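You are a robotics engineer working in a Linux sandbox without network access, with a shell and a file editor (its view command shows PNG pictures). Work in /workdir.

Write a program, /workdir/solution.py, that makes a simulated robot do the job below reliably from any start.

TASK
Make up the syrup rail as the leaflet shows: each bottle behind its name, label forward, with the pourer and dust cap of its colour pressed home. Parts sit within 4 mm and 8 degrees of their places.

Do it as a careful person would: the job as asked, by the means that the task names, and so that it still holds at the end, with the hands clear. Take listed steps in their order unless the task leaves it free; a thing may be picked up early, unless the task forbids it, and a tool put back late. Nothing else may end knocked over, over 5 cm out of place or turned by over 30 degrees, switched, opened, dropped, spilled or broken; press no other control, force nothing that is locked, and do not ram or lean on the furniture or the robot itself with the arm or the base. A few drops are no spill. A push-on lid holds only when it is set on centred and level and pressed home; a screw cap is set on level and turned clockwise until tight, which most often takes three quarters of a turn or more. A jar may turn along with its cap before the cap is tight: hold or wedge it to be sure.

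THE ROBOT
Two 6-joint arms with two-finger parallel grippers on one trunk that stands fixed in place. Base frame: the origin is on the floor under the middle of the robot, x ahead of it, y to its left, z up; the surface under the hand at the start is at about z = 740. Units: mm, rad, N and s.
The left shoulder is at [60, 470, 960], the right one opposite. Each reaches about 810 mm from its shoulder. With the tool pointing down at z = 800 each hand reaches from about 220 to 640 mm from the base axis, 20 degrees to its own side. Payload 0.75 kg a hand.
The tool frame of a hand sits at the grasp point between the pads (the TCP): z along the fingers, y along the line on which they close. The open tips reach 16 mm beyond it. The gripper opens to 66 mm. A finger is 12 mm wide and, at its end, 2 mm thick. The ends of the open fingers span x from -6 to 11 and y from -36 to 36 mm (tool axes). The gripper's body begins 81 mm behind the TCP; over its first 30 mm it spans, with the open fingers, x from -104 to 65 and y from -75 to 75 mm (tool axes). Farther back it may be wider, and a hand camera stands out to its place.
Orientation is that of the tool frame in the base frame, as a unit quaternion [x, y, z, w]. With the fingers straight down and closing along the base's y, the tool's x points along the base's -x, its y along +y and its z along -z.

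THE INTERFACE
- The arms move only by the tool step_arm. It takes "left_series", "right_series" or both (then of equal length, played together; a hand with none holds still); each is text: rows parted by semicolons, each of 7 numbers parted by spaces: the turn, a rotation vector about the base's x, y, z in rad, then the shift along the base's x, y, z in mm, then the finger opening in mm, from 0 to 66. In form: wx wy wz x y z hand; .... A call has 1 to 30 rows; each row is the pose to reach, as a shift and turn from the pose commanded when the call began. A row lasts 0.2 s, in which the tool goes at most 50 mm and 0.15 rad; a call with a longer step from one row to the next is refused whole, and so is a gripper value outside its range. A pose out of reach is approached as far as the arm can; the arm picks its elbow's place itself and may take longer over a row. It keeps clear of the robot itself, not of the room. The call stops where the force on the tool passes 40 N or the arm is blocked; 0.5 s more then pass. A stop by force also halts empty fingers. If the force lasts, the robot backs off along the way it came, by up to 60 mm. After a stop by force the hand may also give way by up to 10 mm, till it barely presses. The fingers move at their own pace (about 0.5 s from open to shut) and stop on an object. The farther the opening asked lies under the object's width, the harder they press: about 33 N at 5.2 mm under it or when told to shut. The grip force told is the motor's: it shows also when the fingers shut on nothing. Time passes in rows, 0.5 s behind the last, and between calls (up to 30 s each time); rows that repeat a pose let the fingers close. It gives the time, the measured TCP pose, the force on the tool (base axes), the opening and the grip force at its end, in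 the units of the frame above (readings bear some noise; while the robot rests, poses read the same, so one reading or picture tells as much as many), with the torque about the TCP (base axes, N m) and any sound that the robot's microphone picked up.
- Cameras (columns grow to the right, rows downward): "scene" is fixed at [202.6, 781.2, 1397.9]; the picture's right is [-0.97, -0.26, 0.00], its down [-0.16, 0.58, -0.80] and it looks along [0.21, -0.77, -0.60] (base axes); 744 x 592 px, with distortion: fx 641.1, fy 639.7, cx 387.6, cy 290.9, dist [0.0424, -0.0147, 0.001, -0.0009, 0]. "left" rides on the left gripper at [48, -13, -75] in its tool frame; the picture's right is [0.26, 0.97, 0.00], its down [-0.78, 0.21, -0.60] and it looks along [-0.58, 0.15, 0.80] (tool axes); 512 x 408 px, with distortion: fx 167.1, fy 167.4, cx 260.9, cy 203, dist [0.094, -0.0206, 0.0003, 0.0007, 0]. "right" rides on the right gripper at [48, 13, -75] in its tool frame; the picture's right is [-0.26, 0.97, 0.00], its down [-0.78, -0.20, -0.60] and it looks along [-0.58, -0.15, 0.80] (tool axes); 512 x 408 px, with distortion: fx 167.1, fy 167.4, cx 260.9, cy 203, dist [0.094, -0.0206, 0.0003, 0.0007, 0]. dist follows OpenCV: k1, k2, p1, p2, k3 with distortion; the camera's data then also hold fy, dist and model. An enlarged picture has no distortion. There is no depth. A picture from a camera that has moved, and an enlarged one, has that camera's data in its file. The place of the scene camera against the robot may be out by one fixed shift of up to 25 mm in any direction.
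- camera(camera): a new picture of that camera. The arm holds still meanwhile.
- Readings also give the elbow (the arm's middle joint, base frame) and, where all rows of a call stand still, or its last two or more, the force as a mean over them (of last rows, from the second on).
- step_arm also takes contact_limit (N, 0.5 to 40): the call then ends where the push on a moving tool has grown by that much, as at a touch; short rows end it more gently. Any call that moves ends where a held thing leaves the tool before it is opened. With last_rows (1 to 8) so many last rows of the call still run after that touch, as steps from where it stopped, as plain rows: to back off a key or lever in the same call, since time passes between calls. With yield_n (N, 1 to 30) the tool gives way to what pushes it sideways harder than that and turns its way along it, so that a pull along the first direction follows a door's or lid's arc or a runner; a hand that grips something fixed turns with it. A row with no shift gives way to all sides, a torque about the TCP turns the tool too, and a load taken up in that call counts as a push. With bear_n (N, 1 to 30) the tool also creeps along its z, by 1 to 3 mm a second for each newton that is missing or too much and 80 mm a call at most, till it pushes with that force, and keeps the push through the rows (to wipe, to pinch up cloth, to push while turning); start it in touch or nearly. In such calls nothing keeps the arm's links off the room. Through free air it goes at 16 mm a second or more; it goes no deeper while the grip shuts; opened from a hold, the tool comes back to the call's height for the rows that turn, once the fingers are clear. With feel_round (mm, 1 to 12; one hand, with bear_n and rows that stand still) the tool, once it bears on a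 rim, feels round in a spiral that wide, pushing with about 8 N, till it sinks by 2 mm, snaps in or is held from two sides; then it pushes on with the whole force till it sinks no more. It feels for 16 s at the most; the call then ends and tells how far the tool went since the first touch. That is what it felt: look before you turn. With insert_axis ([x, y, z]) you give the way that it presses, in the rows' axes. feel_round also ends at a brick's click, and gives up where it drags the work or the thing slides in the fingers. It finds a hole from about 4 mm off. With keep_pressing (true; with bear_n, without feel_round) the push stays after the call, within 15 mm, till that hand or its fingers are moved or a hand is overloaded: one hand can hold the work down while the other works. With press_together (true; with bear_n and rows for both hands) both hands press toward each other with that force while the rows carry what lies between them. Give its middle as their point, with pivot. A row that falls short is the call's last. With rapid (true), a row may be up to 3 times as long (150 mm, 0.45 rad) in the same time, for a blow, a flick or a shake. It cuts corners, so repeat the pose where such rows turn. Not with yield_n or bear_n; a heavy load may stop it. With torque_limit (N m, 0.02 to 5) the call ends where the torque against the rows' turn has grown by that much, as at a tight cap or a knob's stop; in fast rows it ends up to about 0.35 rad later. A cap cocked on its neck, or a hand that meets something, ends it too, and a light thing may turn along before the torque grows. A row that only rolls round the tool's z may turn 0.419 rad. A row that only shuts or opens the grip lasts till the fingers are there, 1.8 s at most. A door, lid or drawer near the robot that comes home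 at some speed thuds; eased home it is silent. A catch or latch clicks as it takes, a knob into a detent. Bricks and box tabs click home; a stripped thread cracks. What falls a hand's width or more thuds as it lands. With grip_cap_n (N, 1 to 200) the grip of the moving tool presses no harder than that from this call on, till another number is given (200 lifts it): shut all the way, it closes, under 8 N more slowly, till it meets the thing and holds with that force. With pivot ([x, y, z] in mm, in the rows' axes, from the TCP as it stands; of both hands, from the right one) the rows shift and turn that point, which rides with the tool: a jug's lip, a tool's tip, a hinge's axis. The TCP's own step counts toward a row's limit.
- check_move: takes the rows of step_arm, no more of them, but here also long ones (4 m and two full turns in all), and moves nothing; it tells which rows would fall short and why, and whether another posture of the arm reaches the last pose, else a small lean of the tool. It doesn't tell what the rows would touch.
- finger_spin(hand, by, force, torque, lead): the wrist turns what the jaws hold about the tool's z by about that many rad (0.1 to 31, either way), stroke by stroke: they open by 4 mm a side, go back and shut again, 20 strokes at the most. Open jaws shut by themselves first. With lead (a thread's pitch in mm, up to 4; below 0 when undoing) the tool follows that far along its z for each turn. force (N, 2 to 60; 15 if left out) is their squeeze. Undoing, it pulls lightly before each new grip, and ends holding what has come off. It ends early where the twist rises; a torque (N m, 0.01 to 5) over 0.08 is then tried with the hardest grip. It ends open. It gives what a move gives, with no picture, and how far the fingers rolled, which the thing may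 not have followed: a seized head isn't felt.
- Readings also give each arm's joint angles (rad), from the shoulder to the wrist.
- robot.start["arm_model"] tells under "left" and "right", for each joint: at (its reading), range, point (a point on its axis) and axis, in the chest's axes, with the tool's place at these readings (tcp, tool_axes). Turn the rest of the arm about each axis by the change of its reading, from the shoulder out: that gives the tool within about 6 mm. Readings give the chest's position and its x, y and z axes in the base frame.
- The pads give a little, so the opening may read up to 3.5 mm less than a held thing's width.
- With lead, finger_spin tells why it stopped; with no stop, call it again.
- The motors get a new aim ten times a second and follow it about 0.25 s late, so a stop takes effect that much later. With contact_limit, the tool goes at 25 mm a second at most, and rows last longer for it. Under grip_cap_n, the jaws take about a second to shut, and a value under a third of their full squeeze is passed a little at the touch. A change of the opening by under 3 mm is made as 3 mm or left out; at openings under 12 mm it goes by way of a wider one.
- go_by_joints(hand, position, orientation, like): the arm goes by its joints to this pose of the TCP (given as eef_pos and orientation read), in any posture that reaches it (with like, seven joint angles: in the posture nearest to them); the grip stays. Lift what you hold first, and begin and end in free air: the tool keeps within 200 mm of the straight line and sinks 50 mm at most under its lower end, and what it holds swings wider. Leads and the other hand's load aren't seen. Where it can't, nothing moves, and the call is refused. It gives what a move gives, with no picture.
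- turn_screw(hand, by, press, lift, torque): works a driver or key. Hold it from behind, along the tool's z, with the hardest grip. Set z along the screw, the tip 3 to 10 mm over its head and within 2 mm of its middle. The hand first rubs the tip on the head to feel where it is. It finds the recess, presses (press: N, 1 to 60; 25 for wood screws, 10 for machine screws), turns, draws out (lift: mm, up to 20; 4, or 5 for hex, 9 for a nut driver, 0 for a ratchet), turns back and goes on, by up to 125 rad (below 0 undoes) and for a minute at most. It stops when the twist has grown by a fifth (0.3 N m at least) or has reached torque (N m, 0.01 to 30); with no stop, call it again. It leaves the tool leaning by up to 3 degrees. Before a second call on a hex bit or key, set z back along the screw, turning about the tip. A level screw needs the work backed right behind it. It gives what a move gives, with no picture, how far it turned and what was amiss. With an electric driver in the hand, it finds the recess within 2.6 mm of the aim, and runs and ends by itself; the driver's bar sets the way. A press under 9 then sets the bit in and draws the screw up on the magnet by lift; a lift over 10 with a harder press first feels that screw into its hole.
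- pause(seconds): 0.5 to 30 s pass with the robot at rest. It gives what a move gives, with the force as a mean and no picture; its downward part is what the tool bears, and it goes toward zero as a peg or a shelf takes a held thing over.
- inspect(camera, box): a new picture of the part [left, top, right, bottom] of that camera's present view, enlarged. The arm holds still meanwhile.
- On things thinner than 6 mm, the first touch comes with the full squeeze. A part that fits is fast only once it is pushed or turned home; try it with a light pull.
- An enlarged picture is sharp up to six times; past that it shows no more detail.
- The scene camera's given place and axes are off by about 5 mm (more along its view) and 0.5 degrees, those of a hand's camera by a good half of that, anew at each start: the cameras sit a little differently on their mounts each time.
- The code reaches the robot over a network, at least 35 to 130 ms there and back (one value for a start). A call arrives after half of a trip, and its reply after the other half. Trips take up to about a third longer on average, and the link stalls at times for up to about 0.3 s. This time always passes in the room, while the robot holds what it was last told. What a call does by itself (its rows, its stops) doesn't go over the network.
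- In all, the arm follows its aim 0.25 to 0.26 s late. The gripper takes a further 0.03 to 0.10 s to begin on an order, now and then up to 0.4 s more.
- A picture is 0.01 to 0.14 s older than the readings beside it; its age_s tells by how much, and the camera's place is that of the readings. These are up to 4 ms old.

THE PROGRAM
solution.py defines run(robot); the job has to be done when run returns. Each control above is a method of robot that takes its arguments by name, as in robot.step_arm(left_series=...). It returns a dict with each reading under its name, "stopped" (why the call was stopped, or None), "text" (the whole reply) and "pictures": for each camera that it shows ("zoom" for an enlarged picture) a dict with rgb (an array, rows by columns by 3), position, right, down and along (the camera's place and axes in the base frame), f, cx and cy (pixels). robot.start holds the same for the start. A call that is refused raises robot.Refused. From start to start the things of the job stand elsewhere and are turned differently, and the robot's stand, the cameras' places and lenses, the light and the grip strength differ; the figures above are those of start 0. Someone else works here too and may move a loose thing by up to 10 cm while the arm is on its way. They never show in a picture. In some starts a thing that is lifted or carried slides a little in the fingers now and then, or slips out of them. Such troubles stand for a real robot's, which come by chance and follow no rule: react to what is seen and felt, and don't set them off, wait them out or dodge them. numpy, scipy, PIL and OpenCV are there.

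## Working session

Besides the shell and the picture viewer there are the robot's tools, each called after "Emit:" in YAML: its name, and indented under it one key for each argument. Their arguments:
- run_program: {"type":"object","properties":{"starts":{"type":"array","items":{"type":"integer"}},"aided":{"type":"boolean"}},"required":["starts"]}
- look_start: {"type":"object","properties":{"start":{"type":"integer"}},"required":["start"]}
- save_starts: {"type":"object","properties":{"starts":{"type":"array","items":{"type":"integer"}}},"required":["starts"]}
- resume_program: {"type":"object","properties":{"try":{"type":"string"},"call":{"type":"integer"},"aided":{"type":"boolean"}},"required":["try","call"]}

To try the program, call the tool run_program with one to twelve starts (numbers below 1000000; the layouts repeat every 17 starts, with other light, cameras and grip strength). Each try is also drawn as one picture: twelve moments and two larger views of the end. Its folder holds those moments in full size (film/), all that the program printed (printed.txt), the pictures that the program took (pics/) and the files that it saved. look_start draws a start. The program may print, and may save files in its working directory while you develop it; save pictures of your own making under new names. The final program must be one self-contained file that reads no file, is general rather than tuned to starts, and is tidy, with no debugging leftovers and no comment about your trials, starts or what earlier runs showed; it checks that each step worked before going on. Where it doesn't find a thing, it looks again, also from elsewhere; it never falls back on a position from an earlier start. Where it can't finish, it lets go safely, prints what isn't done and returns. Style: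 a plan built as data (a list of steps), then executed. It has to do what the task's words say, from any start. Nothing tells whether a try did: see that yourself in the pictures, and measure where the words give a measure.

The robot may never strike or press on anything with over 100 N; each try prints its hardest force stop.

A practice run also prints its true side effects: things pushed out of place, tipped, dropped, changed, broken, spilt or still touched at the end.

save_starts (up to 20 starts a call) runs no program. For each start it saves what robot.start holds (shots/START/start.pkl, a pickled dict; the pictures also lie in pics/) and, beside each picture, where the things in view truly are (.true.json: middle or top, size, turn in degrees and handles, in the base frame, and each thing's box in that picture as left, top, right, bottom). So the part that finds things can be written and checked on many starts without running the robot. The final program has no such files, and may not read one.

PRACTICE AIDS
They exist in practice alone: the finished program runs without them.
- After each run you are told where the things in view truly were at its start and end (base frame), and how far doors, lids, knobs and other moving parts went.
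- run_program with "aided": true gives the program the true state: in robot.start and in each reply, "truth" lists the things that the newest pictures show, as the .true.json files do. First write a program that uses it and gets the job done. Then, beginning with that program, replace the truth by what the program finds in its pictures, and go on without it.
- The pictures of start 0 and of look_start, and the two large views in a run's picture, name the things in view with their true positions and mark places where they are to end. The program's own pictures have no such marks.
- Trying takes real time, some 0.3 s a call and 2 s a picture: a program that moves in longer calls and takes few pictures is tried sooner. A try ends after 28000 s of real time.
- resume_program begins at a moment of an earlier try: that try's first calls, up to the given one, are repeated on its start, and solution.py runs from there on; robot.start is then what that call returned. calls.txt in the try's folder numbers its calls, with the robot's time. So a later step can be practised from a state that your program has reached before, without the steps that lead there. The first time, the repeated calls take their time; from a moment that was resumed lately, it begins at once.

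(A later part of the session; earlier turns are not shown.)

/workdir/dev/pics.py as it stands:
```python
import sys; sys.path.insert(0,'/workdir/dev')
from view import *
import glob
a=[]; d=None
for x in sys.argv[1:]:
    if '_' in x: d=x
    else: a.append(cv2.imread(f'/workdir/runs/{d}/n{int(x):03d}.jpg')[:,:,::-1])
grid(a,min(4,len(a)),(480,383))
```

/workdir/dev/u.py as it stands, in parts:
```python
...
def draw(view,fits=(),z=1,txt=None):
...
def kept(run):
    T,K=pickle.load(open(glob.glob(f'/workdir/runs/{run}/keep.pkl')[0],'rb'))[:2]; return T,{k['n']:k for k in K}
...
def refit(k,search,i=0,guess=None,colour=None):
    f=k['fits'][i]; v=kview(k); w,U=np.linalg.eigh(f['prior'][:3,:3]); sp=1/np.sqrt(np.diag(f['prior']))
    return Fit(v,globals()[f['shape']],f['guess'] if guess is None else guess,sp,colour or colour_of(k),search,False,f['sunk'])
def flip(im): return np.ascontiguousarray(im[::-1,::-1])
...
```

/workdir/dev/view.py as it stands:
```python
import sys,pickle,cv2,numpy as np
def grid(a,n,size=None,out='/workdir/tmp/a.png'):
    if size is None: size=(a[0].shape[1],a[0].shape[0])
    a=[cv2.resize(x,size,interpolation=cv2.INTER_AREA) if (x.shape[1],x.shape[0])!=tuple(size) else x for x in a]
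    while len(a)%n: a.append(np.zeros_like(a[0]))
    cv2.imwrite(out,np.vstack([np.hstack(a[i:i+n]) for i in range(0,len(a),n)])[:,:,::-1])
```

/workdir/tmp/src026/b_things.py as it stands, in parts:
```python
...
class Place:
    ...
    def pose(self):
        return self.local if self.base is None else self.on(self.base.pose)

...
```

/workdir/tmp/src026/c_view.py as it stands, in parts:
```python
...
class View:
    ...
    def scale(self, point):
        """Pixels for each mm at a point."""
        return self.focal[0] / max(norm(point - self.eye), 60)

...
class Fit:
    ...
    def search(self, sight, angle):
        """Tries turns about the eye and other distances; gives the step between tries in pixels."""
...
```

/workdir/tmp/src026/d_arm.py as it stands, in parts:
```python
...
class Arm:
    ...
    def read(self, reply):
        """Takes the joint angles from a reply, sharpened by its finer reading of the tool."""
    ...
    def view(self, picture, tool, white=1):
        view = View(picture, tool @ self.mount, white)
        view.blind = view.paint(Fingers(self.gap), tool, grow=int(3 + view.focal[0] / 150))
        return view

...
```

Emit:
run_program:
  starts: [33,34,35,36]

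```text
start 33: the program ran to its end; ended at 1177 s after 670 calls; force stops 0; side effects: none; picture: runs/027_start33/film.png
truly, at the start (base frame, mm): bottle rail middle [458.0, -50.0, 756.0], turned -80.0 degrees; mint bottle middle [434.0, -306.0, 810.0], turned -157.0 degrees; honey bottle middle [632.0, 170.0, 810.0], turned -152.0 degrees; berry bottle middle [521.0, -339.0, 810.0], turned -127.0 degrees; violet bottle middle [463.0, 334.0, 810.0], turned -78.0 degrees; orgeat bottle middle [401.0, 214.0, 810.0], turned -146.0 degrees; green pourer middle [338.0, -301.0, 779.0], turned -90.0 degrees; green dust cap middle [286.0, 148.0, 756.0], turned -94.0 degrees; yellow pourer middle [338.0, -151.0, 779.0], turned -90.0 degrees; yellow dust cap middle [280.0, 280.0, 756.0], turned -56.0 degrees; red pourer middle [338.0, -351.0, 779.0], turned -90.0 degrees; red dust cap middle [282.0, -7.0, 756.0], turned -92.0 degrees; purple pourer middle [338.0, -201.0, 779.0], turned -90.0 degrees; purple dust cap middle [359.0, 287.0, 748.0], turned 117.0 degrees; blue pourer middle [338.0, -251.0, 779.0], turned -90.0 degrees; blue dust cap middle [330.0, 31.0, 748.0], turned -164.0 degrees
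truly, at the end (base frame, mm): bottle rail middle [458.0, -50.0, 756.0], turned -80.0 degrees; mint bottle middle [431.0, 96.0, 820.0], turned -78.0 degrees; honey bottle middle [444.0, 23.0, 820.0], turned -80.0 degrees; berry bottle middle [457.0, -50.0, 820.0], turned -78.0 degrees; violet bottle middle [471.0, -123.0, 820.0], turned -81.0 degrees; orgeat bottle middle [484.0, -196.0, 820.0], turned -81.0 degrees; green pourer middle [431.0, 96.0, 904.0], turned 12.0 degrees; green dust cap middle [431.0, 96.0, 926.0], turned -82.0 degrees; yellow pourer middle [444.0, 23.0, 904.0], turned 41.0 degrees; yellow dust cap middle [444.0, 23.0, 926.0], turned 45.0 degrees; red pourer middle [457.0, -50.0, 904.0], turned 27.0 degrees; red dust cap middle [457.0, -50.0, 926.0], turned -125.0 degrees; purple pourer middle [471.0, -123.0, 904.0], turned -124.0 degrees; purple dust cap middle [471.0, -123.0, 926.0], turned 157.0 degrees; blue pourer middle [484.0, -196.0, 904.0], turned 37.0 degrees; blue dust cap middle [484.0, -196.0, 926.0], turned -85.0 degrees
Done: find the rail and measure the arms
Done: stand each bottle behind its name
Done: press the pourers into the bottles
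Done: press the dust caps onto the pourers
Done: look the rail over
Done: take the hands clear

start 34: the program ran to its end; ended at 1130 s after 636 calls; force stops 0; side effects: none; picture: runs/027_start34/film.png
truly, at the start (base frame, mm): bottle rail middle [503.0, 85.0, 756.0], turned -95.0 degrees; mint bottle middle [489.0, -303.0, 810.0], turned 22.0 degrees; honey bottle middle [581.0, 352.0, 810.0], turned -153.0 degrees; berry bottle middle [626.0, -229.0, 810.0], turned -98.0 degrees; violet bottle middle [474.0, 462.0, 810.0], turned -86.0 degrees; orgeat bottle middle [454.0, 326.0, 810.0], turned 103.0 degrees; green pourer middle [340.0, -170.0, 779.0], turned -91.0 degrees; green dust cap middle [366.0, 260.0, 756.0], turned -95.0 degrees; yellow pourer middle [343.0, -20.0, 779.0], turned -91.0 degrees; yellow dust cap middle [325.0, 330.0, 756.0], turned -94.0 degrees; red pourer middle [339.0, -220.0, 779.0], turned -91.0 degrees; red dust cap middle [390.0, 52.0, 748.0], turned 13.0 degrees; purple pourer middle [342.0, -70.0, 779.0], turned -91.0 degrees; purple dust cap middle [383.0, 298.0, 756.0], turned -94.0 degrees; blue pourer middle [341.0, -120.0, 779.0], turned -91.0 degrees; blue dust cap middle [344.0, 200.0, 756.0], turned -88.0 degrees
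truly, at the end (base frame, mm): bottle rail middle [503.0, 85.0, 756.0], turned -95.0 degrees; mint bottle middle [515.0, 232.0, 820.0], turned -95.0 degrees; honey bottle middle [508.0, 159.0, 820.0], turned -95.0 degrees; berry bottle middle [503.0, 86.0, 820.0], turned -96.0 degrees; violet bottle middle [496.0, 11.0, 820.0], turned -95.0 degrees; orgeat bottle middle [491.0, -62.0, 820.0], turned -96.0 degrees; green pourer middle [515.0, 232.0, 904.0], turned -35.0 degrees; green dust cap middle [515.0, 232.0, 926.0], turned -40.0 degrees; yellow pourer middle [508.0, 159.0, 904.0], turned -65.0 degrees; yellow dust cap middle [508.0, 159.0, 926.0], turned -173.0 degrees; red pourer middle [503.0, 86.0, 904.0], turned 9.0 degrees; red dust cap middle [503.0, 86.0, 926.0], turned 154.0 degrees; purple pourer middle [496.0, 11.0, 904.0], turned -79.0 degrees; purple dust cap middle [496.0, 11.0, 926.0], turned 7.0 degrees; blue pourer middle [491.0, -62.0, 904.0], turned 26.0 degrees; blue dust cap middle [491.0, -62.0, 926.0], turned 147.0 degrees
Done: find the rail and measure the arms
Done: stand each bottle behind its name
Done: press the pourers into the bottles
Done: press the dust caps onto the pourers
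Done: look the rail over
Done: take the hands clear

start 35: the program ran to its end; ended at 1236 s after 706 calls; force stops 0; side effects: none; picture: runs/027_start35/film.png
truly, at the start (base frame, mm): bottle rail middle [572.0, -42.0, 756.0], turned -76.0 degrees; mint bottle middle [664.0, -423.0, 810.0], turned -43.0 degrees; honey bottle middle [693.0, 209.0, 810.0], turned -144.0 degrees; berry bottle middle [529.0, -310.0, 810.0], turned -130.0 degrees; violet bottle middle [582.0, 288.0, 810.0], turned -111.0 degrees; orgeat bottle middle [575.0, 205.0, 810.0], turned -91.0 degrees; green pourer middle [407.0, -295.0, 779.0], turned -90.0 degrees; green dust cap middle [517.0, 198.0, 756.0], turned -67.0 degrees; yellow pourer middle [404.0, -69.0, 753.0], turned -132.0 degrees; yellow dust cap middle [470.0, 307.0, 756.0], turned -63.0 degrees; red pourer middle [407.0, -345.0, 779.0], turned -90.0 degrees; red dust cap middle [380.0, 12.0, 748.0], turned -156.0 degrees; purple pourer middle [406.0, -195.0, 779.0], turned -90.0 degrees; purple dust cap middle [446.0, 239.0, 756.0], turned -89.0 degrees; blue pourer middle [407.0, -245.0, 779.0], turned -90.0 degrees; blue dust cap middle [436.0, 110.0, 756.0], turned -111.0 degrees
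truly, at the end (base frame, mm): bottle rail middle [572.0, -42.0, 756.0], turned -76.0 degrees; mint bottle middle [536.0, 102.0, 820.0], turned -76.0 degrees; honey bottle middle [554.0, 30.0, 820.0], turned -75.0 degrees; berry bottle middle [572.0, -42.0, 820.0], turned -73.0 degrees; violet bottle middle [590.0, -114.0, 820.0], turned -76.0 degrees; orgeat bottle middle [608.0, -185.0, 820.0], turned -77.0 degrees; green pourer middle [536.0, 102.0, 904.0], turned 31.0 degrees; green dust cap middle [536.0, 102.0, 926.0], turned -37.0 degrees; yellow pourer middle [554.0, 30.0, 904.0], turned -151.0 degrees; yellow dust cap middle [554.0, 30.0, 926.0], turned 41.0 degrees; red pourer middle [572.0, -42.0, 904.0], turned -179.0 degrees; red dust cap middle [572.0, -42.0, 926.0], turned 178.0 degrees; purple pourer middle [590.0, -114.0, 904.0], turned 14.0 degrees; purple dust cap middle [590.0, -114.0, 926.0], turned -106.0 degrees; blue pourer middle [608.0, -185.0, 904.0], turned 28.0 degrees; blue dust cap middle [608.0, -185.0, 926.0], turned -129.0 degrees
Done: find the rail and measure the arms
Done: stand each bottle behind its name
Done: press the pourers into the bottles
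Trouble: the purple dust cap is not where it was.
Done: press the dust caps onto the pourers
Done: look the rail over
Done: take the hands clear

start 36: the program ran to its end; ended at 1226 s after 703 calls; force stops 0; side effects: none; picture: runs/027_start36/film.png
truly, at the start (base frame, mm): bottle rail middle [538.0, -28.0, 756.0], turned -85.0 degrees; mint bottle middle [454.0, -421.0, 810.0], turned -11.0 degrees; honey bottle middle [595.0, 218.0, 810.0], turned -39.0 degrees; berry bottle middle [672.0, -301.0, 810.0], turned -125.0 degrees; violet bottle middle [433.0, 332.0, 810.0], turned -90.0 degrees; orgeat bottle middle [501.0, 254.0, 810.0], turned -4.0 degrees; green pourer middle [389.0, -235.0, 779.0], turned -95.0 degrees; green dust cap middle [449.0, 80.0, 756.0], turned -93.0 degrees; yellow pourer middle [402.0, -85.0, 779.0], turned -95.0 degrees; yellow dust cap middle [407.0, 279.0, 756.0], turned -83.0 degrees; red pourer middle [384.0, -284.0, 779.0], turned -95.0 degrees; red dust cap middle [429.0, -3.0, 756.0], turned -89.0 degrees; purple pourer middle [398.0, -135.0, 779.0], turned -95.0 degrees; purple dust cap middle [428.0, 210.0, 748.0], turned -111.0 degrees; blue pourer middle [393.0, -185.0, 779.0], turned -95.0 degrees; blue dust cap middle [438.0, 137.0, 756.0], turned -124.0 degrees
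truly, at the end (base frame, mm): bottle rail middle [538.0, -28.0, 756.0], turned -85.0 degrees; mint bottle middle [527.0, 119.0, 820.0], turned -86.0 degrees; honey bottle middle [533.0, 45.0, 820.0], turned -84.0 degrees; berry bottle middle [538.0, -29.0, 820.0], turned -80.0 degrees; violet bottle middle [545.0, -101.0, 820.0], turned -84.0 degrees; orgeat bottle middle [552.0, -175.0, 820.0], turned -87.0 degrees; green pourer middle [527.0, 119.0, 904.0], turned -40.0 degrees; green dust cap middle [527.0, 119.0, 926.0], turned -133.0 degrees; yellow pourer middle [533.0, 45.0, 904.0], turned -69.0 degrees; yellow dust cap middle [533.0, 45.0, 926.0], turned 13.0 degrees; red pourer middle [538.0, -29.0, 904.0], turned 177.0 degrees; red dust cap middle [538.0, -29.0, 926.0], turned -48.0 degrees; purple pourer middle [545.0, -101.0, 904.0], turned -69.0 degrees; purple dust cap middle [545.0, -101.0, 926.0], turned 140.0 degrees; blue pourer middle [552.0, -175.0, 904.0], turned -132.0 degrees; blue dust cap middle [552.0, -175.0, 926.0], turned -136.0 degrees
Done: find the rail and measure the arms
Done: stand each bottle behind its name
Done: press the pourers into the bottles
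Done: press the dust caps onto the pourers
Done: look the rail over
Done: take the hands clear
```

```bash
cd /workdir; cp solution.py tmp/solution027.py; for s in 22 18 21 28; do echo == $s; grep -n "DROP" runs/026_start$s/log.txt; dev/lg 026_start$s -A22 "DROP.*P " | head -30; done
```

```text
== 22
70:314 DROP honey bottle 0 
175:593 DROP yellow pourer 0 
593 DROP yellowP 0 
593 FELL ([431.0, 79.0, 753.0], 91) 
593 TROUBLE dropped 
600 again yellowP 0.11 #67
612 identify yellowP 0.64 #68
612 LEG yellowP left 0.5 inf 
612 LEG purpleP left 0.5 4.2 
623 rest purpleP 0.79 1.0 [-1.1 0.8 1.1] #69
625 rest purpleP 0.85 1.0 [0.4 -0.5 -0.3] #70
629 grip purpleP left 0.5 25.2 [0.2 -0.1 0.8] 
631 held purpleP 0.62 0.81 [2.7 0.2 10.] [-1.1 0.8 0.] #71
631 stop home [488. -9. 872.] 1.0 
631 vantage 0.7 [15. -37. -25.] 0.7 [37. -15. -25.] hover [np.float64(1.1)] 
635 held purpleP 0.8 0.81 [2.3 0.1 10.3] [0. 0.6 0.] #72
635 target violetB 0.65 0.55 [0.7 1.2 -0.] #73
640 held purpleP 0.68 0.81 [2.2 0.1 10.4] [-0.6 0.7 0.] #74
640 target violetB 0.74 0.86 [-1.1 -0.5 0.1] #75
648 TRUE [0. 0.] arm [-0.4 -0.4] 
650 enter [0.1 -0.2 -6.8] [-3.3 2.4 -3.4] 
652 down [0. -0.4 1.8] [3.8 -2.9 0.9] 
653 press 8 [0.3 -0.3 0.9] [7. -9.3 16.2] 
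654 press 11 [-0. -0.2 0.7] [4.9 -6.7 17.6] 
656 REPLY snap 
== 18
18:202 DROP orgeat bottle 0 
273:948 DROP red pourer 1 
948 DROP redP 1 
948 FELL ([605.0, 86.0, 753.0], 91) 
948 TROUBLE dropped 
979 identify redP 0.0 #110
989 identify redP 0.56 #111
989 LEG redP left 0.5 inf 
989 LEG greenP right 0.95 5.9 
1005 rest greenP 0.71 1.0 [-2.4 -0.2 -1.1] #112
1007 rest greenP 0.64 1.0 [-0.4 0.2 0.1] #113
1011 grip greenP right 0.95 25.4 [0.4 -0.4 0.7] 
1013 held greenP 0.75 0.84 [3.3 -0. 8.5] [0.1 -0.5 0.] #114
1013 stop home [539. 101. 871.] 1.0 
1013 vantage 1.0 [37. -15. -25.] 1.1 [0. 0. 0.] hover [np.float64(1.1)] 
1021 held greenP 0.83 0.85 [3. -0.2 10.1] [-0.2 0.2 -0.] #115
1021 target mintB 0.93 0.63 [-1.5 -0.4 0.] #116
1031 held greenP 0.83 0.85 [3. -0.1 10.1] [0. 0.1 -0.] #117
1031 target mintB 0.9 0.62 [0.2 -0.1 0.4] #118
1036 TRUE [0. -1.] arm [-0.2 -0.3] 
1037 enter [0.5 -0. -5.5] [-0.1 -1.1 -1.6] 
1039 down [0.9 -0.2 1.3] [-10.8 -14.9 -2.] 
1040 press 8 [0.5 0.4 0.4] [8.5 12.7 12.5] 
1042 press 11 [0.1 -0. 0.2] [7.7 10.9 17.] 
1043 press 14 [0.1 0. 0.1] [5. 6.5 20.5] 
== 21
67:344 DROP mint bottle 0 
208:732 DROP purple pourer 0 
732 DROP purpleP 0 
732 FELL ([405.0, -170.0, 774.0], 84) 
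732 TROUBLE dropped 
738 again purpleP 0.19 #80
754 identify purpleP 0.3 #81
757 identify purpleP 0.2 #82
816 identify purpleP 0.0 #83
818 identify purpleP 0.0 #84
821 identify purpleP 0.0 #85
876 identify purpleP 0.0 #86
879 identify purpleP 0.0 #87
884 identify purpleP 0.39 #88
928 identify purpleP 0.0 #89
930 identify purpleP 0.36 #90
930 LEG yellowP left 0.75 4.6 
947 rest yellowP 0.78 1.0 [-6.2 5.8 -1.7] #91
949 rest yellowP 0.82 1.0 [0.5 -1.4 -0.7] #92
958 grip yellowP left 0.75 25.2 [0.7 0.9 -0.9] 
960 held yellowP 0.81 0.81 [1.7 -0. 8.7] [-1.5 1.6 0.] #93
960 stop home [528. 43. 871.] 1.0 
960 vantage 0.6 [37. -15. -25.] 0.8 [15. -37. -25.] hover [np.float64(1.1)] 
964 held yellowP 0.77 0.81 [1.7 -0.1 8.7] [0.1 0. -0.] #94
964 target honeyB 0.77 0.52 [0.5 0.6 0.1] #95
== 28
268:915 DROP red pourer 0 
915 DROP redP 0 
915 FELL ([381.0, -319.0, 778.0], 55) 
915 TROUBLE dropped 
922 again redP 0.3 #105
938 identify redP 0.2 #106
940 identify redP 0.0 #107
995 identify redP 0.24 #108
997 identify redP 0.0 #109
1001 identify redP 0.0 #110
1056 identify redP 0.3 #111
1096 identify redP 0.18 #112
1099 identify redP 0.0 #113
1102 identify redP 0.0 #114
1102 LEG greenP right 0.95 5.3 
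1112 rest greenP 0.68 1.0 [-2.8 2.1 -0.5] #115
1114 rest greenP 0.86 1.0 [0.4 -1.5 -0.6] #116
1121 grip greenP right 0.95 25.2 [-0.2 -0.5 0.7] 
1123 held greenP 0.74 0.86 [3.2 0.2 9.6] [-0.5 2.2 -0.] #117
1123 stop home [489. 53. 871.] 1.0 
1123 vantage 0.8 [37. 15. -25.] 1.1 [32. -13. 0.] hover [np.float64(1.3)] 
1129 held greenP 0.76 0.87 [4.1 -0.2 11.8] [-0.5 1.1 -0.] #118
1129 target mintB 0.85 0.57 [-2.3 -0.1 -0.4] #119
1136 held greenP 0.72 0.87 [4.1 -0.2 11.7] [-0.1 0.4 -0.] #120
```

```bash
cd /workdir; for s in 26 31 19 27; do echo == $s; dev/lg 026_start$s "DROP|FELL|TROUBLE|identify|again|inf|REPLY [a-zA-Z]" | head -42; done; python3 dev/pics.py 026_start22 68 026_start18 111 026_start21 80 81 82 88 026_start28 105 106
```

```text
== 26
132 identify redP 0.84 #1
135 identify greenP 0.83 #2
137 identify blueP 0.83 #3
139 identify purpleP 0.85 #4
142 identify yellowP 0.88 #5
144 identify redC 0.9 #6
146 identify blueC 0.9 #7
149 identify greenC 0.9 #8
152 identify purpleC 0.9 #9
163 identify yellowC 0.9 #10
382 DROP berryB 0 
382 FELL ([646.0, -306.0, 810.0], 0) 
382 TROUBLE dropped 
711 REPLY snap 
771 REPLY stopped in row 3 (right hand): the force on the tool passed its limit at 40 N (the reading 
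774 TROUBLE the purpleP is not where it was 
778 again purpleP 0.33 #97
807 identify purpleP 0.72 #98
840 DROP purpleP 0 
840 FELL ([670.0, -538.0, 753.0], 91) 
840 TROUBLE dropped 
864 identify purpleP 0.58 #101
874 TROUBLE the purpleP is not where it was 
894 identify purpleP 0.62 #103
905 TROUBLE the purpleP is not where it was 
925 identify purpleP 0.61 #105
935 TROUBLE the purpleP is not where it was 
955 identify purpleP 0.62 #107
1023 REPLY stopped in row 4 (right hand): the held thing left the tool; the commanded pose is now the thud 
1023 TROUBLE the right arm stopped: stopped in row 4 (right hand): the held thing left the tool; the commanded
1031 again purpleP 0.33 #117
1151 identify purpleP 0.0 #118
1154 identify purpleP 0.09 #119
1309 REPLY snap 
1317 again purpleP 0.34 #136
1385 identify purpleP 0.0 #137
1444 identify purpleP 0.0 #138
1448 identify purpleP 0.04 #139
1494 identify purpleP 0.0 #140
1541 REPLY snap 
1602 REPLY snap 
1607 TROUBLE aP could not be found or seated 
== 31
139 identify redP 0.85 #1
141 identify greenP 0.8 #2
144 identify blueP 0.77 #3
146 identify purpleP 0.75 #4
148 identify yellowP 0.84 #5
151 identify redC 0.9 #6
153 identify blueC 0.89 #7
156 identify greenC 0.9 #8
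159 identify purpleC 0.9 #9
169 identify yellowC 0.9 #10
385 DROP berryB 0 
385 FELL ([644.0, -381.0, 763.0], 92) 
385 TROUBLE dropped 
405 identify berryB 0.74 #40
435 TROUBLE the berryB was missed 
450 identify berryB 0.73 #43
480 TROUBLE the berryB was missed 
495 identify berryB 0.73 #46
819 REPLY snap 
878 REPLY snap 
910 DROP redP 0 
910 FELL ([378.0, -412.0, 757.0], 71) 
910 TROUBLE dropped 
916 again redP 0.12 #100
928 identify redP 0.35 #101
985 identify redP 0.5 #102
988 identify redP 0.51 #103
996 TROUBLE the redP is not where it was 
1011 identify redP 0.3 #105
1068 identify redP 0.61 #106
1076 TROUBLE the redP is not where it was 
1091 identify redP 0.31 #108
1148 identify redP 0.51 #109
1156 TROUBLE the redP is not where it was 
1171 identify redP 0.3 #111
1228 identify redP 0.59 #112
1237 TROUBLE the redP is not where it was 
1252 identify redP 0.29 #114
1309 identify redP 0.6 #115
1318 TROUBLE the redP is not where it was 
1333 identify redP 0.29 #117
1337 identify redP 0.0 #118
== 19
146 identify redP 0.84 #1
149 identify greenP 0.75 #2
151 identify blueP 0.79 #3
154 identify purpleP 0.78 #4
156 identify yellowP 0.87 #5
158 identify redC 0.9 #6
161 identify greenC 0.9 #7
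164 identify blueC 0.9 #8
166 identify purpleC 0.9 #9
169 identify yellowC 0.9 #10
239 REPLY thud, thud 
239 TROUBLE the straight way is out of reach 
240 REPLY thud 
373 identify orgeatB 0.03 #18
376 identify orgeatB 0.01 #19
412 LEG mintB left 0.5 inf 
541 identify orgeatB 0.06 #20
575 LEG mintB left 0.5 inf 
575 LEG mintB left 0.5 inf 
575 LEG mintB left 0.5 inf 
575 LEG mintB left 0.5 inf 
575 LEG mintB left 0.5 inf 
575 LEG mintB left 0.5 inf 
575 LEG mintB left 0.5 inf 
575 LEG mintB left 0.5 inf 
575 LEG mintB left 0.5 inf 
575 LEG mintB left 0.5 inf 
575 LEG mintB left 0.5 inf 
575 LEG mintB left 0.5 inf 
575 LEG mintB left 0.5 inf 
575 LEG violetB left 0.5 inf 
575 LEG violetB left 0.5 inf 
575 LEG violetB left 0.5 inf 
575 LEG violetB left 0.5 inf 
575 LEG violetB left 0.5 inf 
575 LEG violetB left 0.5 inf 
575 LEG violetB left 0.5 inf 
575 LEG violetB left 0.5 inf 
575 LEG violetB left 0.5 inf 
575 LEG violetB left 0.5 inf 
575 LEG violetB left 0.5 inf 
575 LEG violetB left 0.5 inf 
== 27
147 identify redP 0.86 #1
149 identify greenP 0.84 #2
152 identify blueP 0.84 #3
154 identify purpleP 0.82 #4
157 identify yellowP 0.66 #5
160 identify blueC 0.9 #6
162 identify redC 0.9 #7
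165 identify greenC 0.9 #8
167 identify yellowC 0.9 #9
169 identify purpleC 0.9 #10
300 DROP violetB 0 
300 FELL ([375.0, 305.0, 763.0], 92) 
300 TROUBLE dropped 
322 identify violetB 0.02 #28
326 identify violetB 0.79 #29
786 REPLY snap 
848 REPLY snap 
874 REPLY thud 
875 DROP purpleP 0 
875 FELL ([-416.0, -218.0, 13.0], 91) 
875 TROUBLE dropped 
882 again purpleP 0.1 #98
953 identify purpleP 0.0 #99
1014 identify purpleP 0.0 #100
1060 identify purpleP 0.0 #101
1107 REPLY snap 
1116 again purpleP 0.11 #110
1184 identify purpleP 0.0 #111
1245 identify purpleP 0.0 #112
1291 identify purpleP 0.0 #113
1349 REPLY snap 
1354 TROUBLE aP could not be found or seated 
1354 TROUBLE aP could not be found or seated 
1354 TROUBLE aP could not be found or seated 
1354 TROUBLE aP could not be found or seated 
1354 TROUBLE aP could not be found or seated 
1354 TROUBLE aP could not be found or seated 
1354 TROUBLE aP could not be found or seated 
1354 TROUBLE aP could not be found or seated 
1354 TROUBLE aP could not be found or seated 
1354 TROUBLE aP could not be found or seated 
1354 TROUBLE aP could not be found or seated 
```

View /workdir/tmp/a.png

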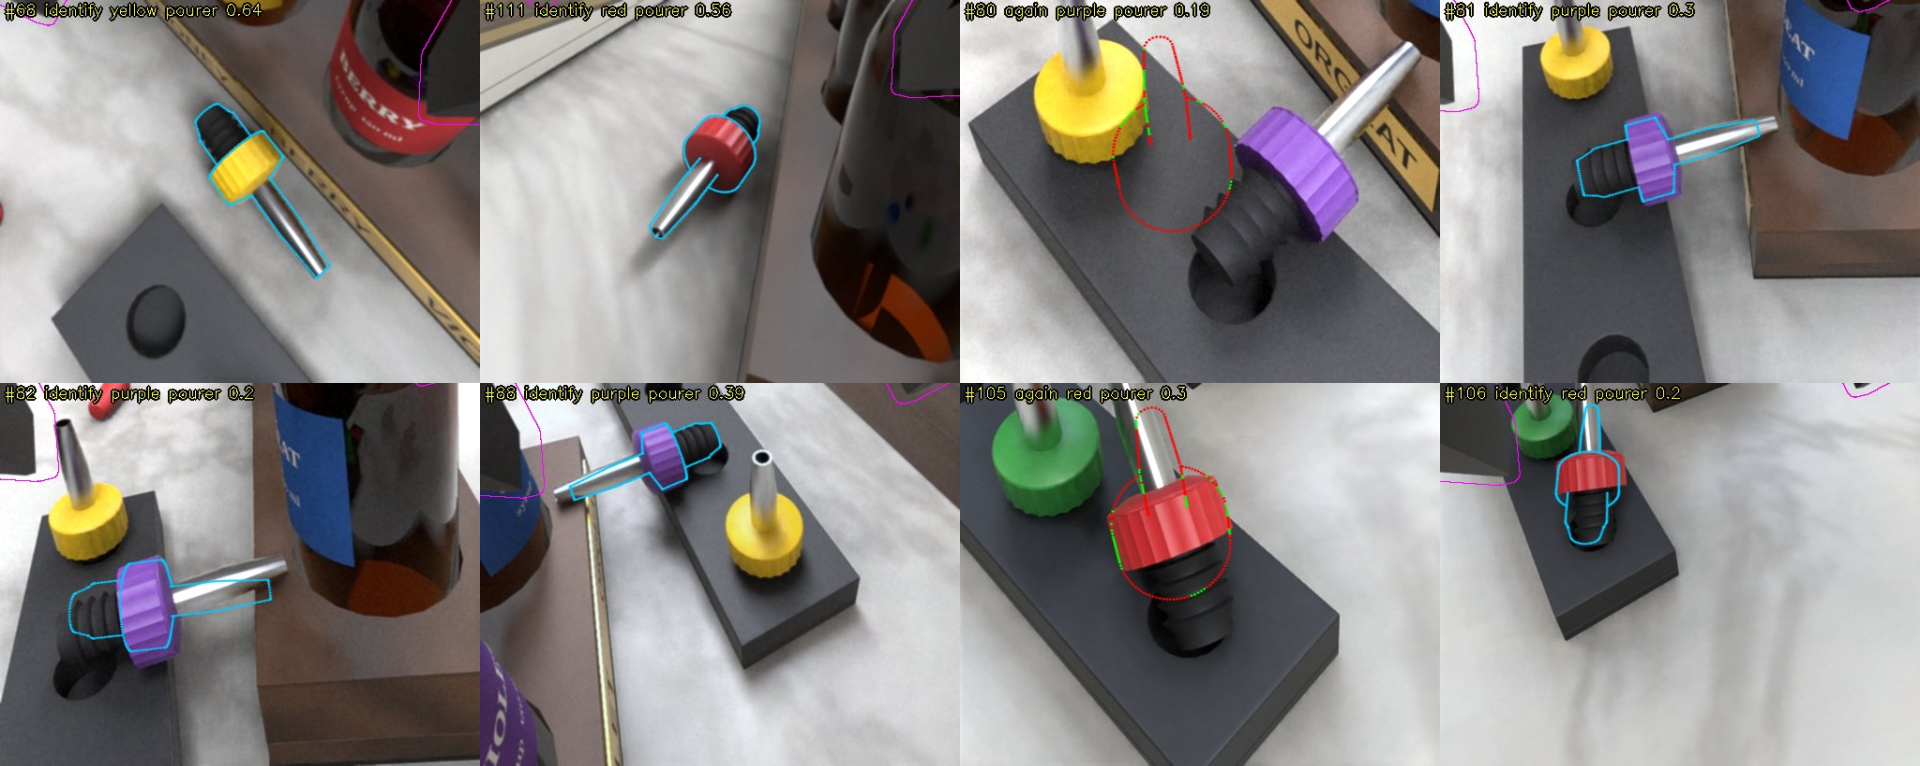

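```bash
cd /workdir; dev/lg 026_start26 -B24 -A8 "771 REPLY"; echo; dev/lg 026_start26 -B16 -A3 "^1023 REPLY"; echo; dev/lg 026_start19 -B12 -A5 "^239 REPLY"; grep -a "771 REPLY\|^1023 REPLY" runs/026_start26/log.txt
```

```text
711 REPLY snap 
711 press 20 [-0.1 -0.3 -0.2] [4.7 1.1 21.2] snap 
716 sits blueP 0.84 0.97 [-0. 0.1 0.7] True #87
716 LEG purpleP right 0.5 4.5 
723 rest purpleP 0.89 1.0 [-0.1 0.5 -0.5] #88
725 rest purpleP 0.93 1.0 [0.3 0.4 -0.7] #89
731 grip purpleP right 0.5 25.2 [0.4 0.8 0.6] 
733 held purpleP 0.66 0.8 [2.4 0.1 8.4] [-1.4 -2.5 -0.] #90
733 stop home [596. -171. 870.] 1.0 
733 vantage 0.8 [37. 15. -25.] 0.8 [37. -15. -25.] hover [np.float64(1.2)] 
738 held purpleP 0.71 0.81 [1.6 -0.2 10.8] [-0. -0.8 -0.] #91
738 target violetB 0.74 0.63 [-0.7 0.5 0.] #92
746 held purpleP 0.63 0.83 [-0.3 -1.4 16.7] [-1.1 -1.8 -0.] SLID #93
746 target violetB 0.87 0.77 [0.3 0.2 0.3] #94
756 TRUE [-6. 1.] arm [-0.3 0.4] 
760 enter [0.5 0.4 -3.7] [6.1 4. 15.2] 
762 down [2.9 2. 17.] [-0.4 -0.7 6.8] 
763 press 8 [-0.6 -0.4 16.1] [-4.1 -3.2 11.3] 
764 press 11 [-0.7 -0. 16.2] [-3.7 -2.2 13.6] 
765 press 14 [-0.8 -0.2 16.1] [3.8 4.4 19.5] 
766 press 17 [-0.3 -0. 15.9] [10.6 7. 25.] 
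767 press 20 [-0.3 -0.3 15.8] [10.6 6.6 27.7] 
768 press 23 [-0.5 -0.5 15.8] [8.4 5.2 30.2] 
770 press 26 [-0.7 -0.9 15.7] [5.2 3.7 31.6] 
771 REPLY stopped in row 3 (right hand): the force on the tool passed its limit at 40 N (the reading 
771 press 29 [-0.5 -0.8 15.4] [-5.1 -4.3 0.3] 
774 sits purpleP 0.82 0.19 [0. -0.5 -7.1] False #95
774 rest purpleP 0.18 1.0 [9.1 4.9 1.8] #96
774 TROUBLE the purpleP is not where it was 
778 again purpleP 0.33 #97
807 identify purpleP 0.72 #98
807 LEG purpleP right 0.95 6.5 
819 rest purpleP 0.79 1.0 [-2. 1.9 -1.3] #99

955 identify purpleP 0.62 #107
955 LEG purpleP right 0.95 6.2 
965 rest purpleP 0.69 1.0 [-2.6 0.5 0.] #108
967 rest purpleP 0.65 1.0 [-0.4 -0.3 -0.4] #109
979 grip purpleP right 0.95 25.2 [-2.2 2.5 -2.] 
980 held purpleP 0.55 0.87 [5.5 0.4 8.2] [-1. -0.1 -0.] #110
980 stop home [596. -170. 871.] 1.0 
980 vantage 0.6 [37. -15. -25.] 0.8 [32. 13. 0.] hover [np.float64(1.1)] 
991 held purpleP 0.68 0.89 [7.4 -0.1 12.1] [1. 1.5 -0.] #111
991 target violetB 0.82 0.5 [-1.6 0.1 -0.3] #112
1004 held purpleP 0.76 0.89 [7.2 -0.3 13.] [0. -0.5 0.] SLID #113
1004 target violetB 0.79 0.62 [0.6 0.3 0.6] #114
1014 TRUE [3. 8.] arm [5.8 6.3] 
1017 enter [3.9 6.5 -0.7] [0. 0.6 12.4] 
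1021 held purpleP 0.7 0.92 [10.5 -0.1 14.4] [-0.1 1.4 -0.] #115
1021 target violetB 0.0 0.0 [0. 0. 0.] #116
1023 REPLY stopped in row 4 (right hand): the held thing left the tool; the commanded pose is now the thud 
1023 TROUBLE the right arm stopped: stopped in row 4 (right hand): the held thing left the tool; the commanded
1031 again purpleP 0.33 #117
1151 identify purpleP 0.0 #118

199 stop table [408. 56. 740.] 1.0 
204 held orgeatB 0.91 0.76 [1.5 -0.2 0.6] [-0.1 0. -0.] #14
204 label 10 [0.9 1.6 2.1] 
209 down [1.6 -1.9 2.5] [-3.5 2.5 -1.5] 
212 rest orgeatB 0.93 1.0 [-0.8 2.4 -0.3] #15
212 label 11 [-0. 1.6 4.4] 
212 LEG orgeatB right 0.5 4.1 
226 rest orgeatB 0.87 1.0 [-0.6 0.4 -1.7] #16
226 label 79 [9.5 15.1 1.6] 
228 rest orgeatB 0.88 1.0 [-0.5 -0.2 0.2] #17
228 label 76 [8. 16.6 1.6] 
232 grip orgeatB right 0.5 24.1 [-0.1 0. 0.7] 
239 REPLY thud, thud 
239 TROUBLE the straight way is out of reach 
240 REPLY thud 
373 identify orgeatB 0.03 #18
376 identify orgeatB 0.01 #19
412 LEG mintB left 0.5 inf 
771 REPLY stopped in row 3 (right hand): the force on the tool passed its limit at 40 N (the reading  
1023 REPLY stopped in row 4 (right hand): the held thing left the tool; the commanded pose is now the thud 
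```

```bash
cd /workdir; python3 dev/pics.py 026_start26 91 93 94 96 110 111 113 115
```

```text
(no output)
```

View /workdir/tmp/a.png

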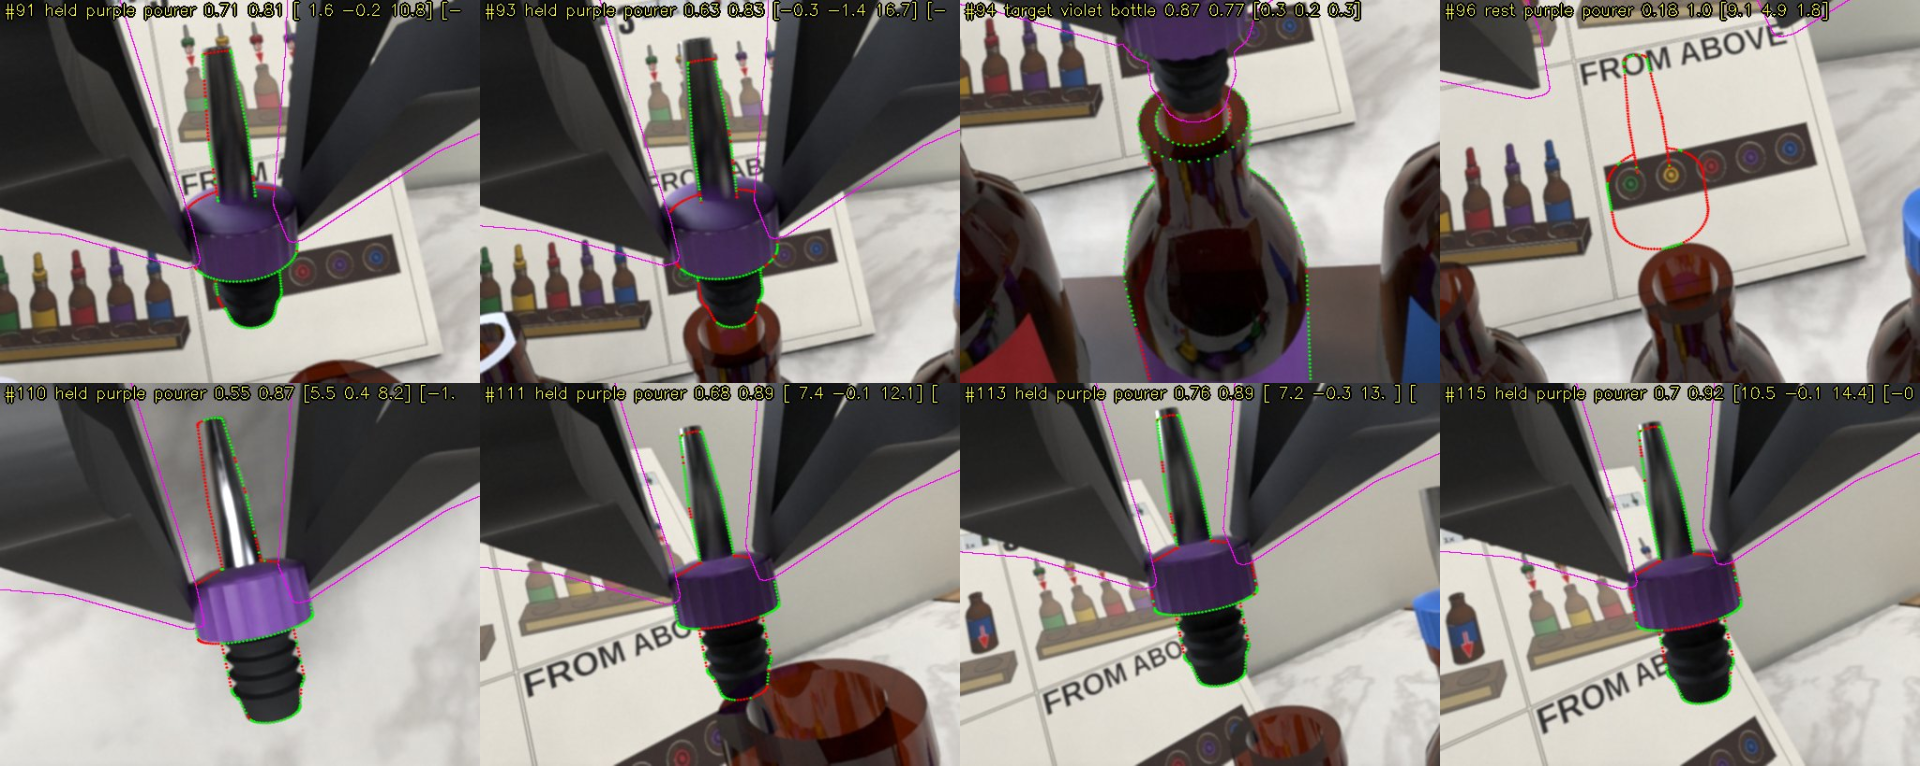

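```bash
cd /workdir; grep -a -B4 SLID runs/02[3456]*/log.txt | grep -a held | sed -E 's/runs.//; s/.log.txt//; s/ +/ /g' | cut -c1-130; python3 - <<'E'
import re,glob,numpy as np,collections
S=collections.defaultdict(list)
for f in glob.glob('/workdir/runs/02[456]*/log.txt'):
    kind=None; stop=None; ent=None
    for l in open(f):
        if ' LEG ' in l: kind='B' if 'bottle' in l else 'P' if 'pourer' in l else 'C'
        if ' stop ' in l: stop=l.split()[2]
        m=re.search(r' (enter|down) \[ *(\S+) +(\S+) +(\S+) *\] \[ *(\S+) +(\S+) +(\S+) *\]',l)
        if m: S[kind,stop,m[1]].append(float(m[4]))
        m=re.search(r' held .* (\d\.\d+) (\d\.\d+) \[',l)
        if m: S[kind,'','held'].append(float(m[1]))
for k in sorted(S): print(k,len(S[k]),np.percentile(S[k],[0,2,10,50,90,98,100]).round(2))
E
```

```text
024_start13:726 held yellow pourer 0.53 0.82 [-0.3 -0.9 13.2] [ 0.5 3. -0. ] SLID #93
024_start14-517 held honey bottle 0.99 0.81 [ 1.4 -0. -1.1] [ 0. 0.1 -0. ] #60
024_start14:520 held honey bottle 0.89 0.83 [4.9 0. 4.5] [-0.4 0.7 -0. ] SLID #61
024_start14:698 held yellow pourer 0.79 0.79 [ 1.1 -0. 8.9] [-1.8 1.6 -0. ] SLID #88
024_start4-356 held violet bottle 0.94 0.62 [ 0.6 -0. -0.2] [ 0.1 0.1 -0. ] #37
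024_start4:361 held violet bottle 0.76 0.61 [-0.2 0.6 1.7] [-0.3 -1.7 0. ] SLID #38
024_start4:609 held red pourer 0.77 0.78 [ 1.3 -0. 7.3] [-0.7 -1.8 -0. ] SLID #71
024_start4:715 held yellow pourer 0.79 0.83 [ 2.8 0.1 10. ] [-2. 1.5 0. ] SLID #85
024_start6-746 held red pourer 0.83 0.81 [ 1.7 -0.2 8.8] [-0.2 2.7 -0. ] #95
024_start6:751 held red pourer 0.72 0.83 [ 1.2 -0.6 10.9] [ 0.1 1.3 -0. ] SLID #96
024_start9:740 held red pourer 0.66 0.81 [ 1.6 -0.2 10.2] [-1.7 2.3 -0. ] SLID #93
025_start17:296 held honey bottle 0.94 0.88 [10.9 0. 17. ] [-1. -0.6 0. ] SLID #27
025_start17:741 held green pourer 0.75 0.8 [0.4 0.3 9.5] [ 0.3 -0.7 0. ] SLID #90
025_start20:551 held yellow pourer 0.67 0.78 [ 1.2 -0.1 7.8] [ 1.3 -2.2 0. ] SLID #67
025_start20-788 held green pourer 0.71 0.77 [1.9 0.1 8.4] [ 0.4 -0.2 -0. ] #103
025_start20:792 held green pourer 0.74 0.77 [ 1.9 -0.1 9. ] [ 3.2 1. -0.1] SLID #104
025_start23:230 held mint bottle 0.86 0.85 [ 8.6 -0.2 14.5] [-0.3 0.5 0. ] SLID #18
025_start24-746 held red pourer 0.7 0.8 [ 1.2 -0.1 8.2] [ 0.3 -1.5 -0. ] #97
025_start24:752 held red pourer 0.71 0.81 [ 0.7 -0.3 9.7] [ 0.5 -0.5 -0. ] SLID #99
025_start25-549 held yellow pourer 0.72 0.8 [2.1 0.1 8.6] [ 0.4 0.7 -0. ] #66
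025_start25:555 held yellow pourer 0.73 0.8 [ 1.9 -0. 9.5] [ 0.2 1. -0. ] SLID #68
025_start29:724 held purple pourer 0.71 0.84 [ 6.4 -0.3 10.8] [ 1.1 1.4 -0. ] SLID #78
025_start29-974 held yellow pourer 0.78 0.82 [3.9 0.1 8.3] [-0.1 -0.3 0. ] #114
025_start29:983 held yellow pourer 0.67 0.83 [4. 0.2 8.2] [-0.2 -0.3 -0. ] SLID #115
025_start30-514 held honey bottle 0.75 0.6 [-1. 0.2 0.3] [ 0. -0.2 0. ] #64
025_start30:532 held honey bottle 0.88 0.64 [ 0.3 -0.3 -1. ] [0.5 2.3 0. ] SLID #65
025_start32:590 held mint bottle 0.86 0.57 [6.8 0. 0.6] [-0.3 -1.6 -0. ] SLID #66
026_start22-688 held blue pourer 0.81 0.78 [ 1.1 -0.1 9. ] [-1.5 -2.9 -0. ] #80
026_start22:694 held blue pourer 0.65 0.77 [1.4 0.1 7.8] [ 2. 3.5 -0. ] SLID #82
026_start22-738 held green pourer 0.75 0.81 [2.7 0. 9.8] [ 0.7 -0.8 -0. ] #88
026_start22:745 held green pourer 0.68 0.81 [2.8 0. 9.3] [ 2.8 -3.3 0. ] SLID #90
026_start22-787 held red pourer 0.71 0.81 [1.2 0.1 8.7] [-3.3 2.4 0.1] #95
026_start22:792 held red pourer 0.64 0.85 [ 3.6 0.3 15.8] [0.2 0.8 0. ] SLID #96
026_start26-446 held berry bottle 0.77 0.81 [ 1.4 0.4 -0.4] [-0.3 0.3 -0. ] #48
026_start26:448 held berry bottle 0.82 0.83 [ 3.9 -0.1 6.3] [-0.5 -0.1 0. ] SLID #50
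026_start26-688 held blue pourer 0.83 0.78 [ 0.2 -0.1 10.2] [-1.4 -2.9 -0. ] #83
026_start26:693 held blue pourer 0.63 0.76 [ 0.3 -0.1 9.8] [ 1. 1.6 -0. ] SLID #85
026_start26-738 held purple pourer 0.71 0.81 [ 1.6 -0.2 10.8] [-0. -0.8 -0. ] #91
026_start26:746 held purple pourer 0.63 0.83 [-0.3 -1.4 16.7] [-1.1 -1.8 -0. ] SLID #93
026_start26-991 held purple pourer 0.68 0.89 [ 7.4 -0.1 12.1] [ 1. 1.5 -0. ] #111
026_start26:1004 held purple pourer 0.76 0.89 [ 7.2 -0.3 13. ] [ 0. -0.5 0. ] SLID #113
026_start26:1221 held red pourer 0.7 0.8 [ 0.5 -0.3 9.9] [-2.9 2.5 -0. ] SLID #122
026_start26-1518 held yellow pourer 0.45 0.81 [-3.5 1.3 7.1] [-0.5 0.8 -0. ] #143
026_start26:1522 held yellow pourer 0.75 0.8 [-4.7 -0.4 12.3] [-4.1 0.3 -0.1] SLID #144
026_start27-769 held blue pourer 0.77 0.81 [ 3.9 -0.1 6.3] [-0.4 -1.3 -0. ] #83
026_start27:774 held blue pourer 0.68 0.81 [ 3.8 -0.1 6.3] [0.1 0.1 0. ] SLID #85
026_start27-1078 held green pourer 0.71 0.8 [2.7 0. 5.8] [ 0.4 -2.1 -0. ] #104
026_start27:1084 held green pourer 0.8 0.82 [ 1.3 -0.3 10.7] [ 0.5 -2.2 -0. ] SLID #105
026_start27-1326 held yellow pourer 0.84 0.76 [1.5 0. 8.2] [-0. 0.7 -0. ] #117
026_start27:1330 held yellow pourer 0.72 0.75 [0.8 0.1 8.7] [ 0.4 -4.1 0.1] SLID #119
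026_start28:412 held violet bottle 0.87 0.88 [3.4 0.6 4.1] [-0.5 -0. -0. ] SLID #37
026_start31-800 held purple pourer 0.81 0.78 [ 0.7 -0.2 9.5] [-1.3 -2.7 -0. ] #85
026_start31:805 held purple pourer 0.72 0.77 [ 0.7 -0.1 8.7] [1.7 3.3 0. ] SLID #87
('B', '', 'held') 664 [0.7  0.75 0.8  0.88 0.96 0.98 1.  ]
('B', 'home', 'down') 133 [-2.3  -1.11  0.    0.8   2.38  4.97  5.9 ]
('B', 'home', 'enter') 190 [-20.4  -17.7  -14.    -6.7    1.31   3.74   6.4 ]
('B', 'rail', 'down') 7 [-0.2  -0.14  0.1   1.    1.88  1.98  2.  ]
('B', 'rail', 'enter') 9 [-13.5  -12.64  -9.18  -6.6   -0.04   0.47   0.6 ]
('B', 'table', 'down') 70 [-0.7  -0.46  0.2   1.3   2.51  3.27  3.7 ]
('C', '', 'held') 281 [0.82 0.93 0.97 1.   1.   1.   1.  ]
('C', 'home', 'down') 95 [-0.1   0.18  0.4   1.    2.16  3.04  4.7 ]
('C', 'home', 'enter') 111 [-21.7  -16.6   -8.9   -6.5   -1.1   -0.62  -0.3 ]
('C', 'table', 'down') 10 [-0.7  -0.66 -0.52  0.9   2.43  2.65  2.7 ]
('P', '', 'held') 372 [0.45 0.56 0.65 0.74 0.83 0.87 0.9 ]
('P', 'home', 'down') 124 [ 0.2   0.55  1.1   1.85  3.1   5.77 17.  ]
('P', 'home', 'enter') 147 [-17.6  -14.44  -8.4   -6.4   -0.4    1.12   1.8 ]
('P', 'pourer', 'down') 4 [-0.4  -0.38 -0.28  0.05  0.31  0.38  0.4 ]
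('P', 'pourer', 'enter') 5 [-7.7  -7.65 -7.46 -6.7  -0.74  2.01  2.7 ]
```

```bash
cd /workdir; cat > tmp/t20.py <<'E'
exec(open('dev/u.py').read())
a=[]
for run,n in (('026_start26',91),('026_start26',143),('026_start22',96),('024_start13',93),('026_start27',104),('025_start20',104)):
    k=kept(run)[1][n]; f=refit(k,4); im=flip(draw(f.view,[f],2)); h,w=im.shape[:2]; a.append(im[:,w//4:3*w//4]); print(run,n,f.match,f.slack,f.view.scale(f.pose[:3,3]))
grid(a,6,(330,526))
E
python3 tmp/t20.py
```

```text
026_start26 91 0.7104072398190046 1.2 3.724343910562837
026_start26 143 0.43333333333333335 1.2 4.069570753142312
026_start22 96 0.6182572614107884 1.2 3.4502270700600963
024_start13 93 0.5286343612334802 1.2 4.155303463780169
026_start27 104 0.7229437229437229 1.2 3.780321522535974
025_start20 104 0.7210526315789474 1.283708731908114 4.1152272492021424
```

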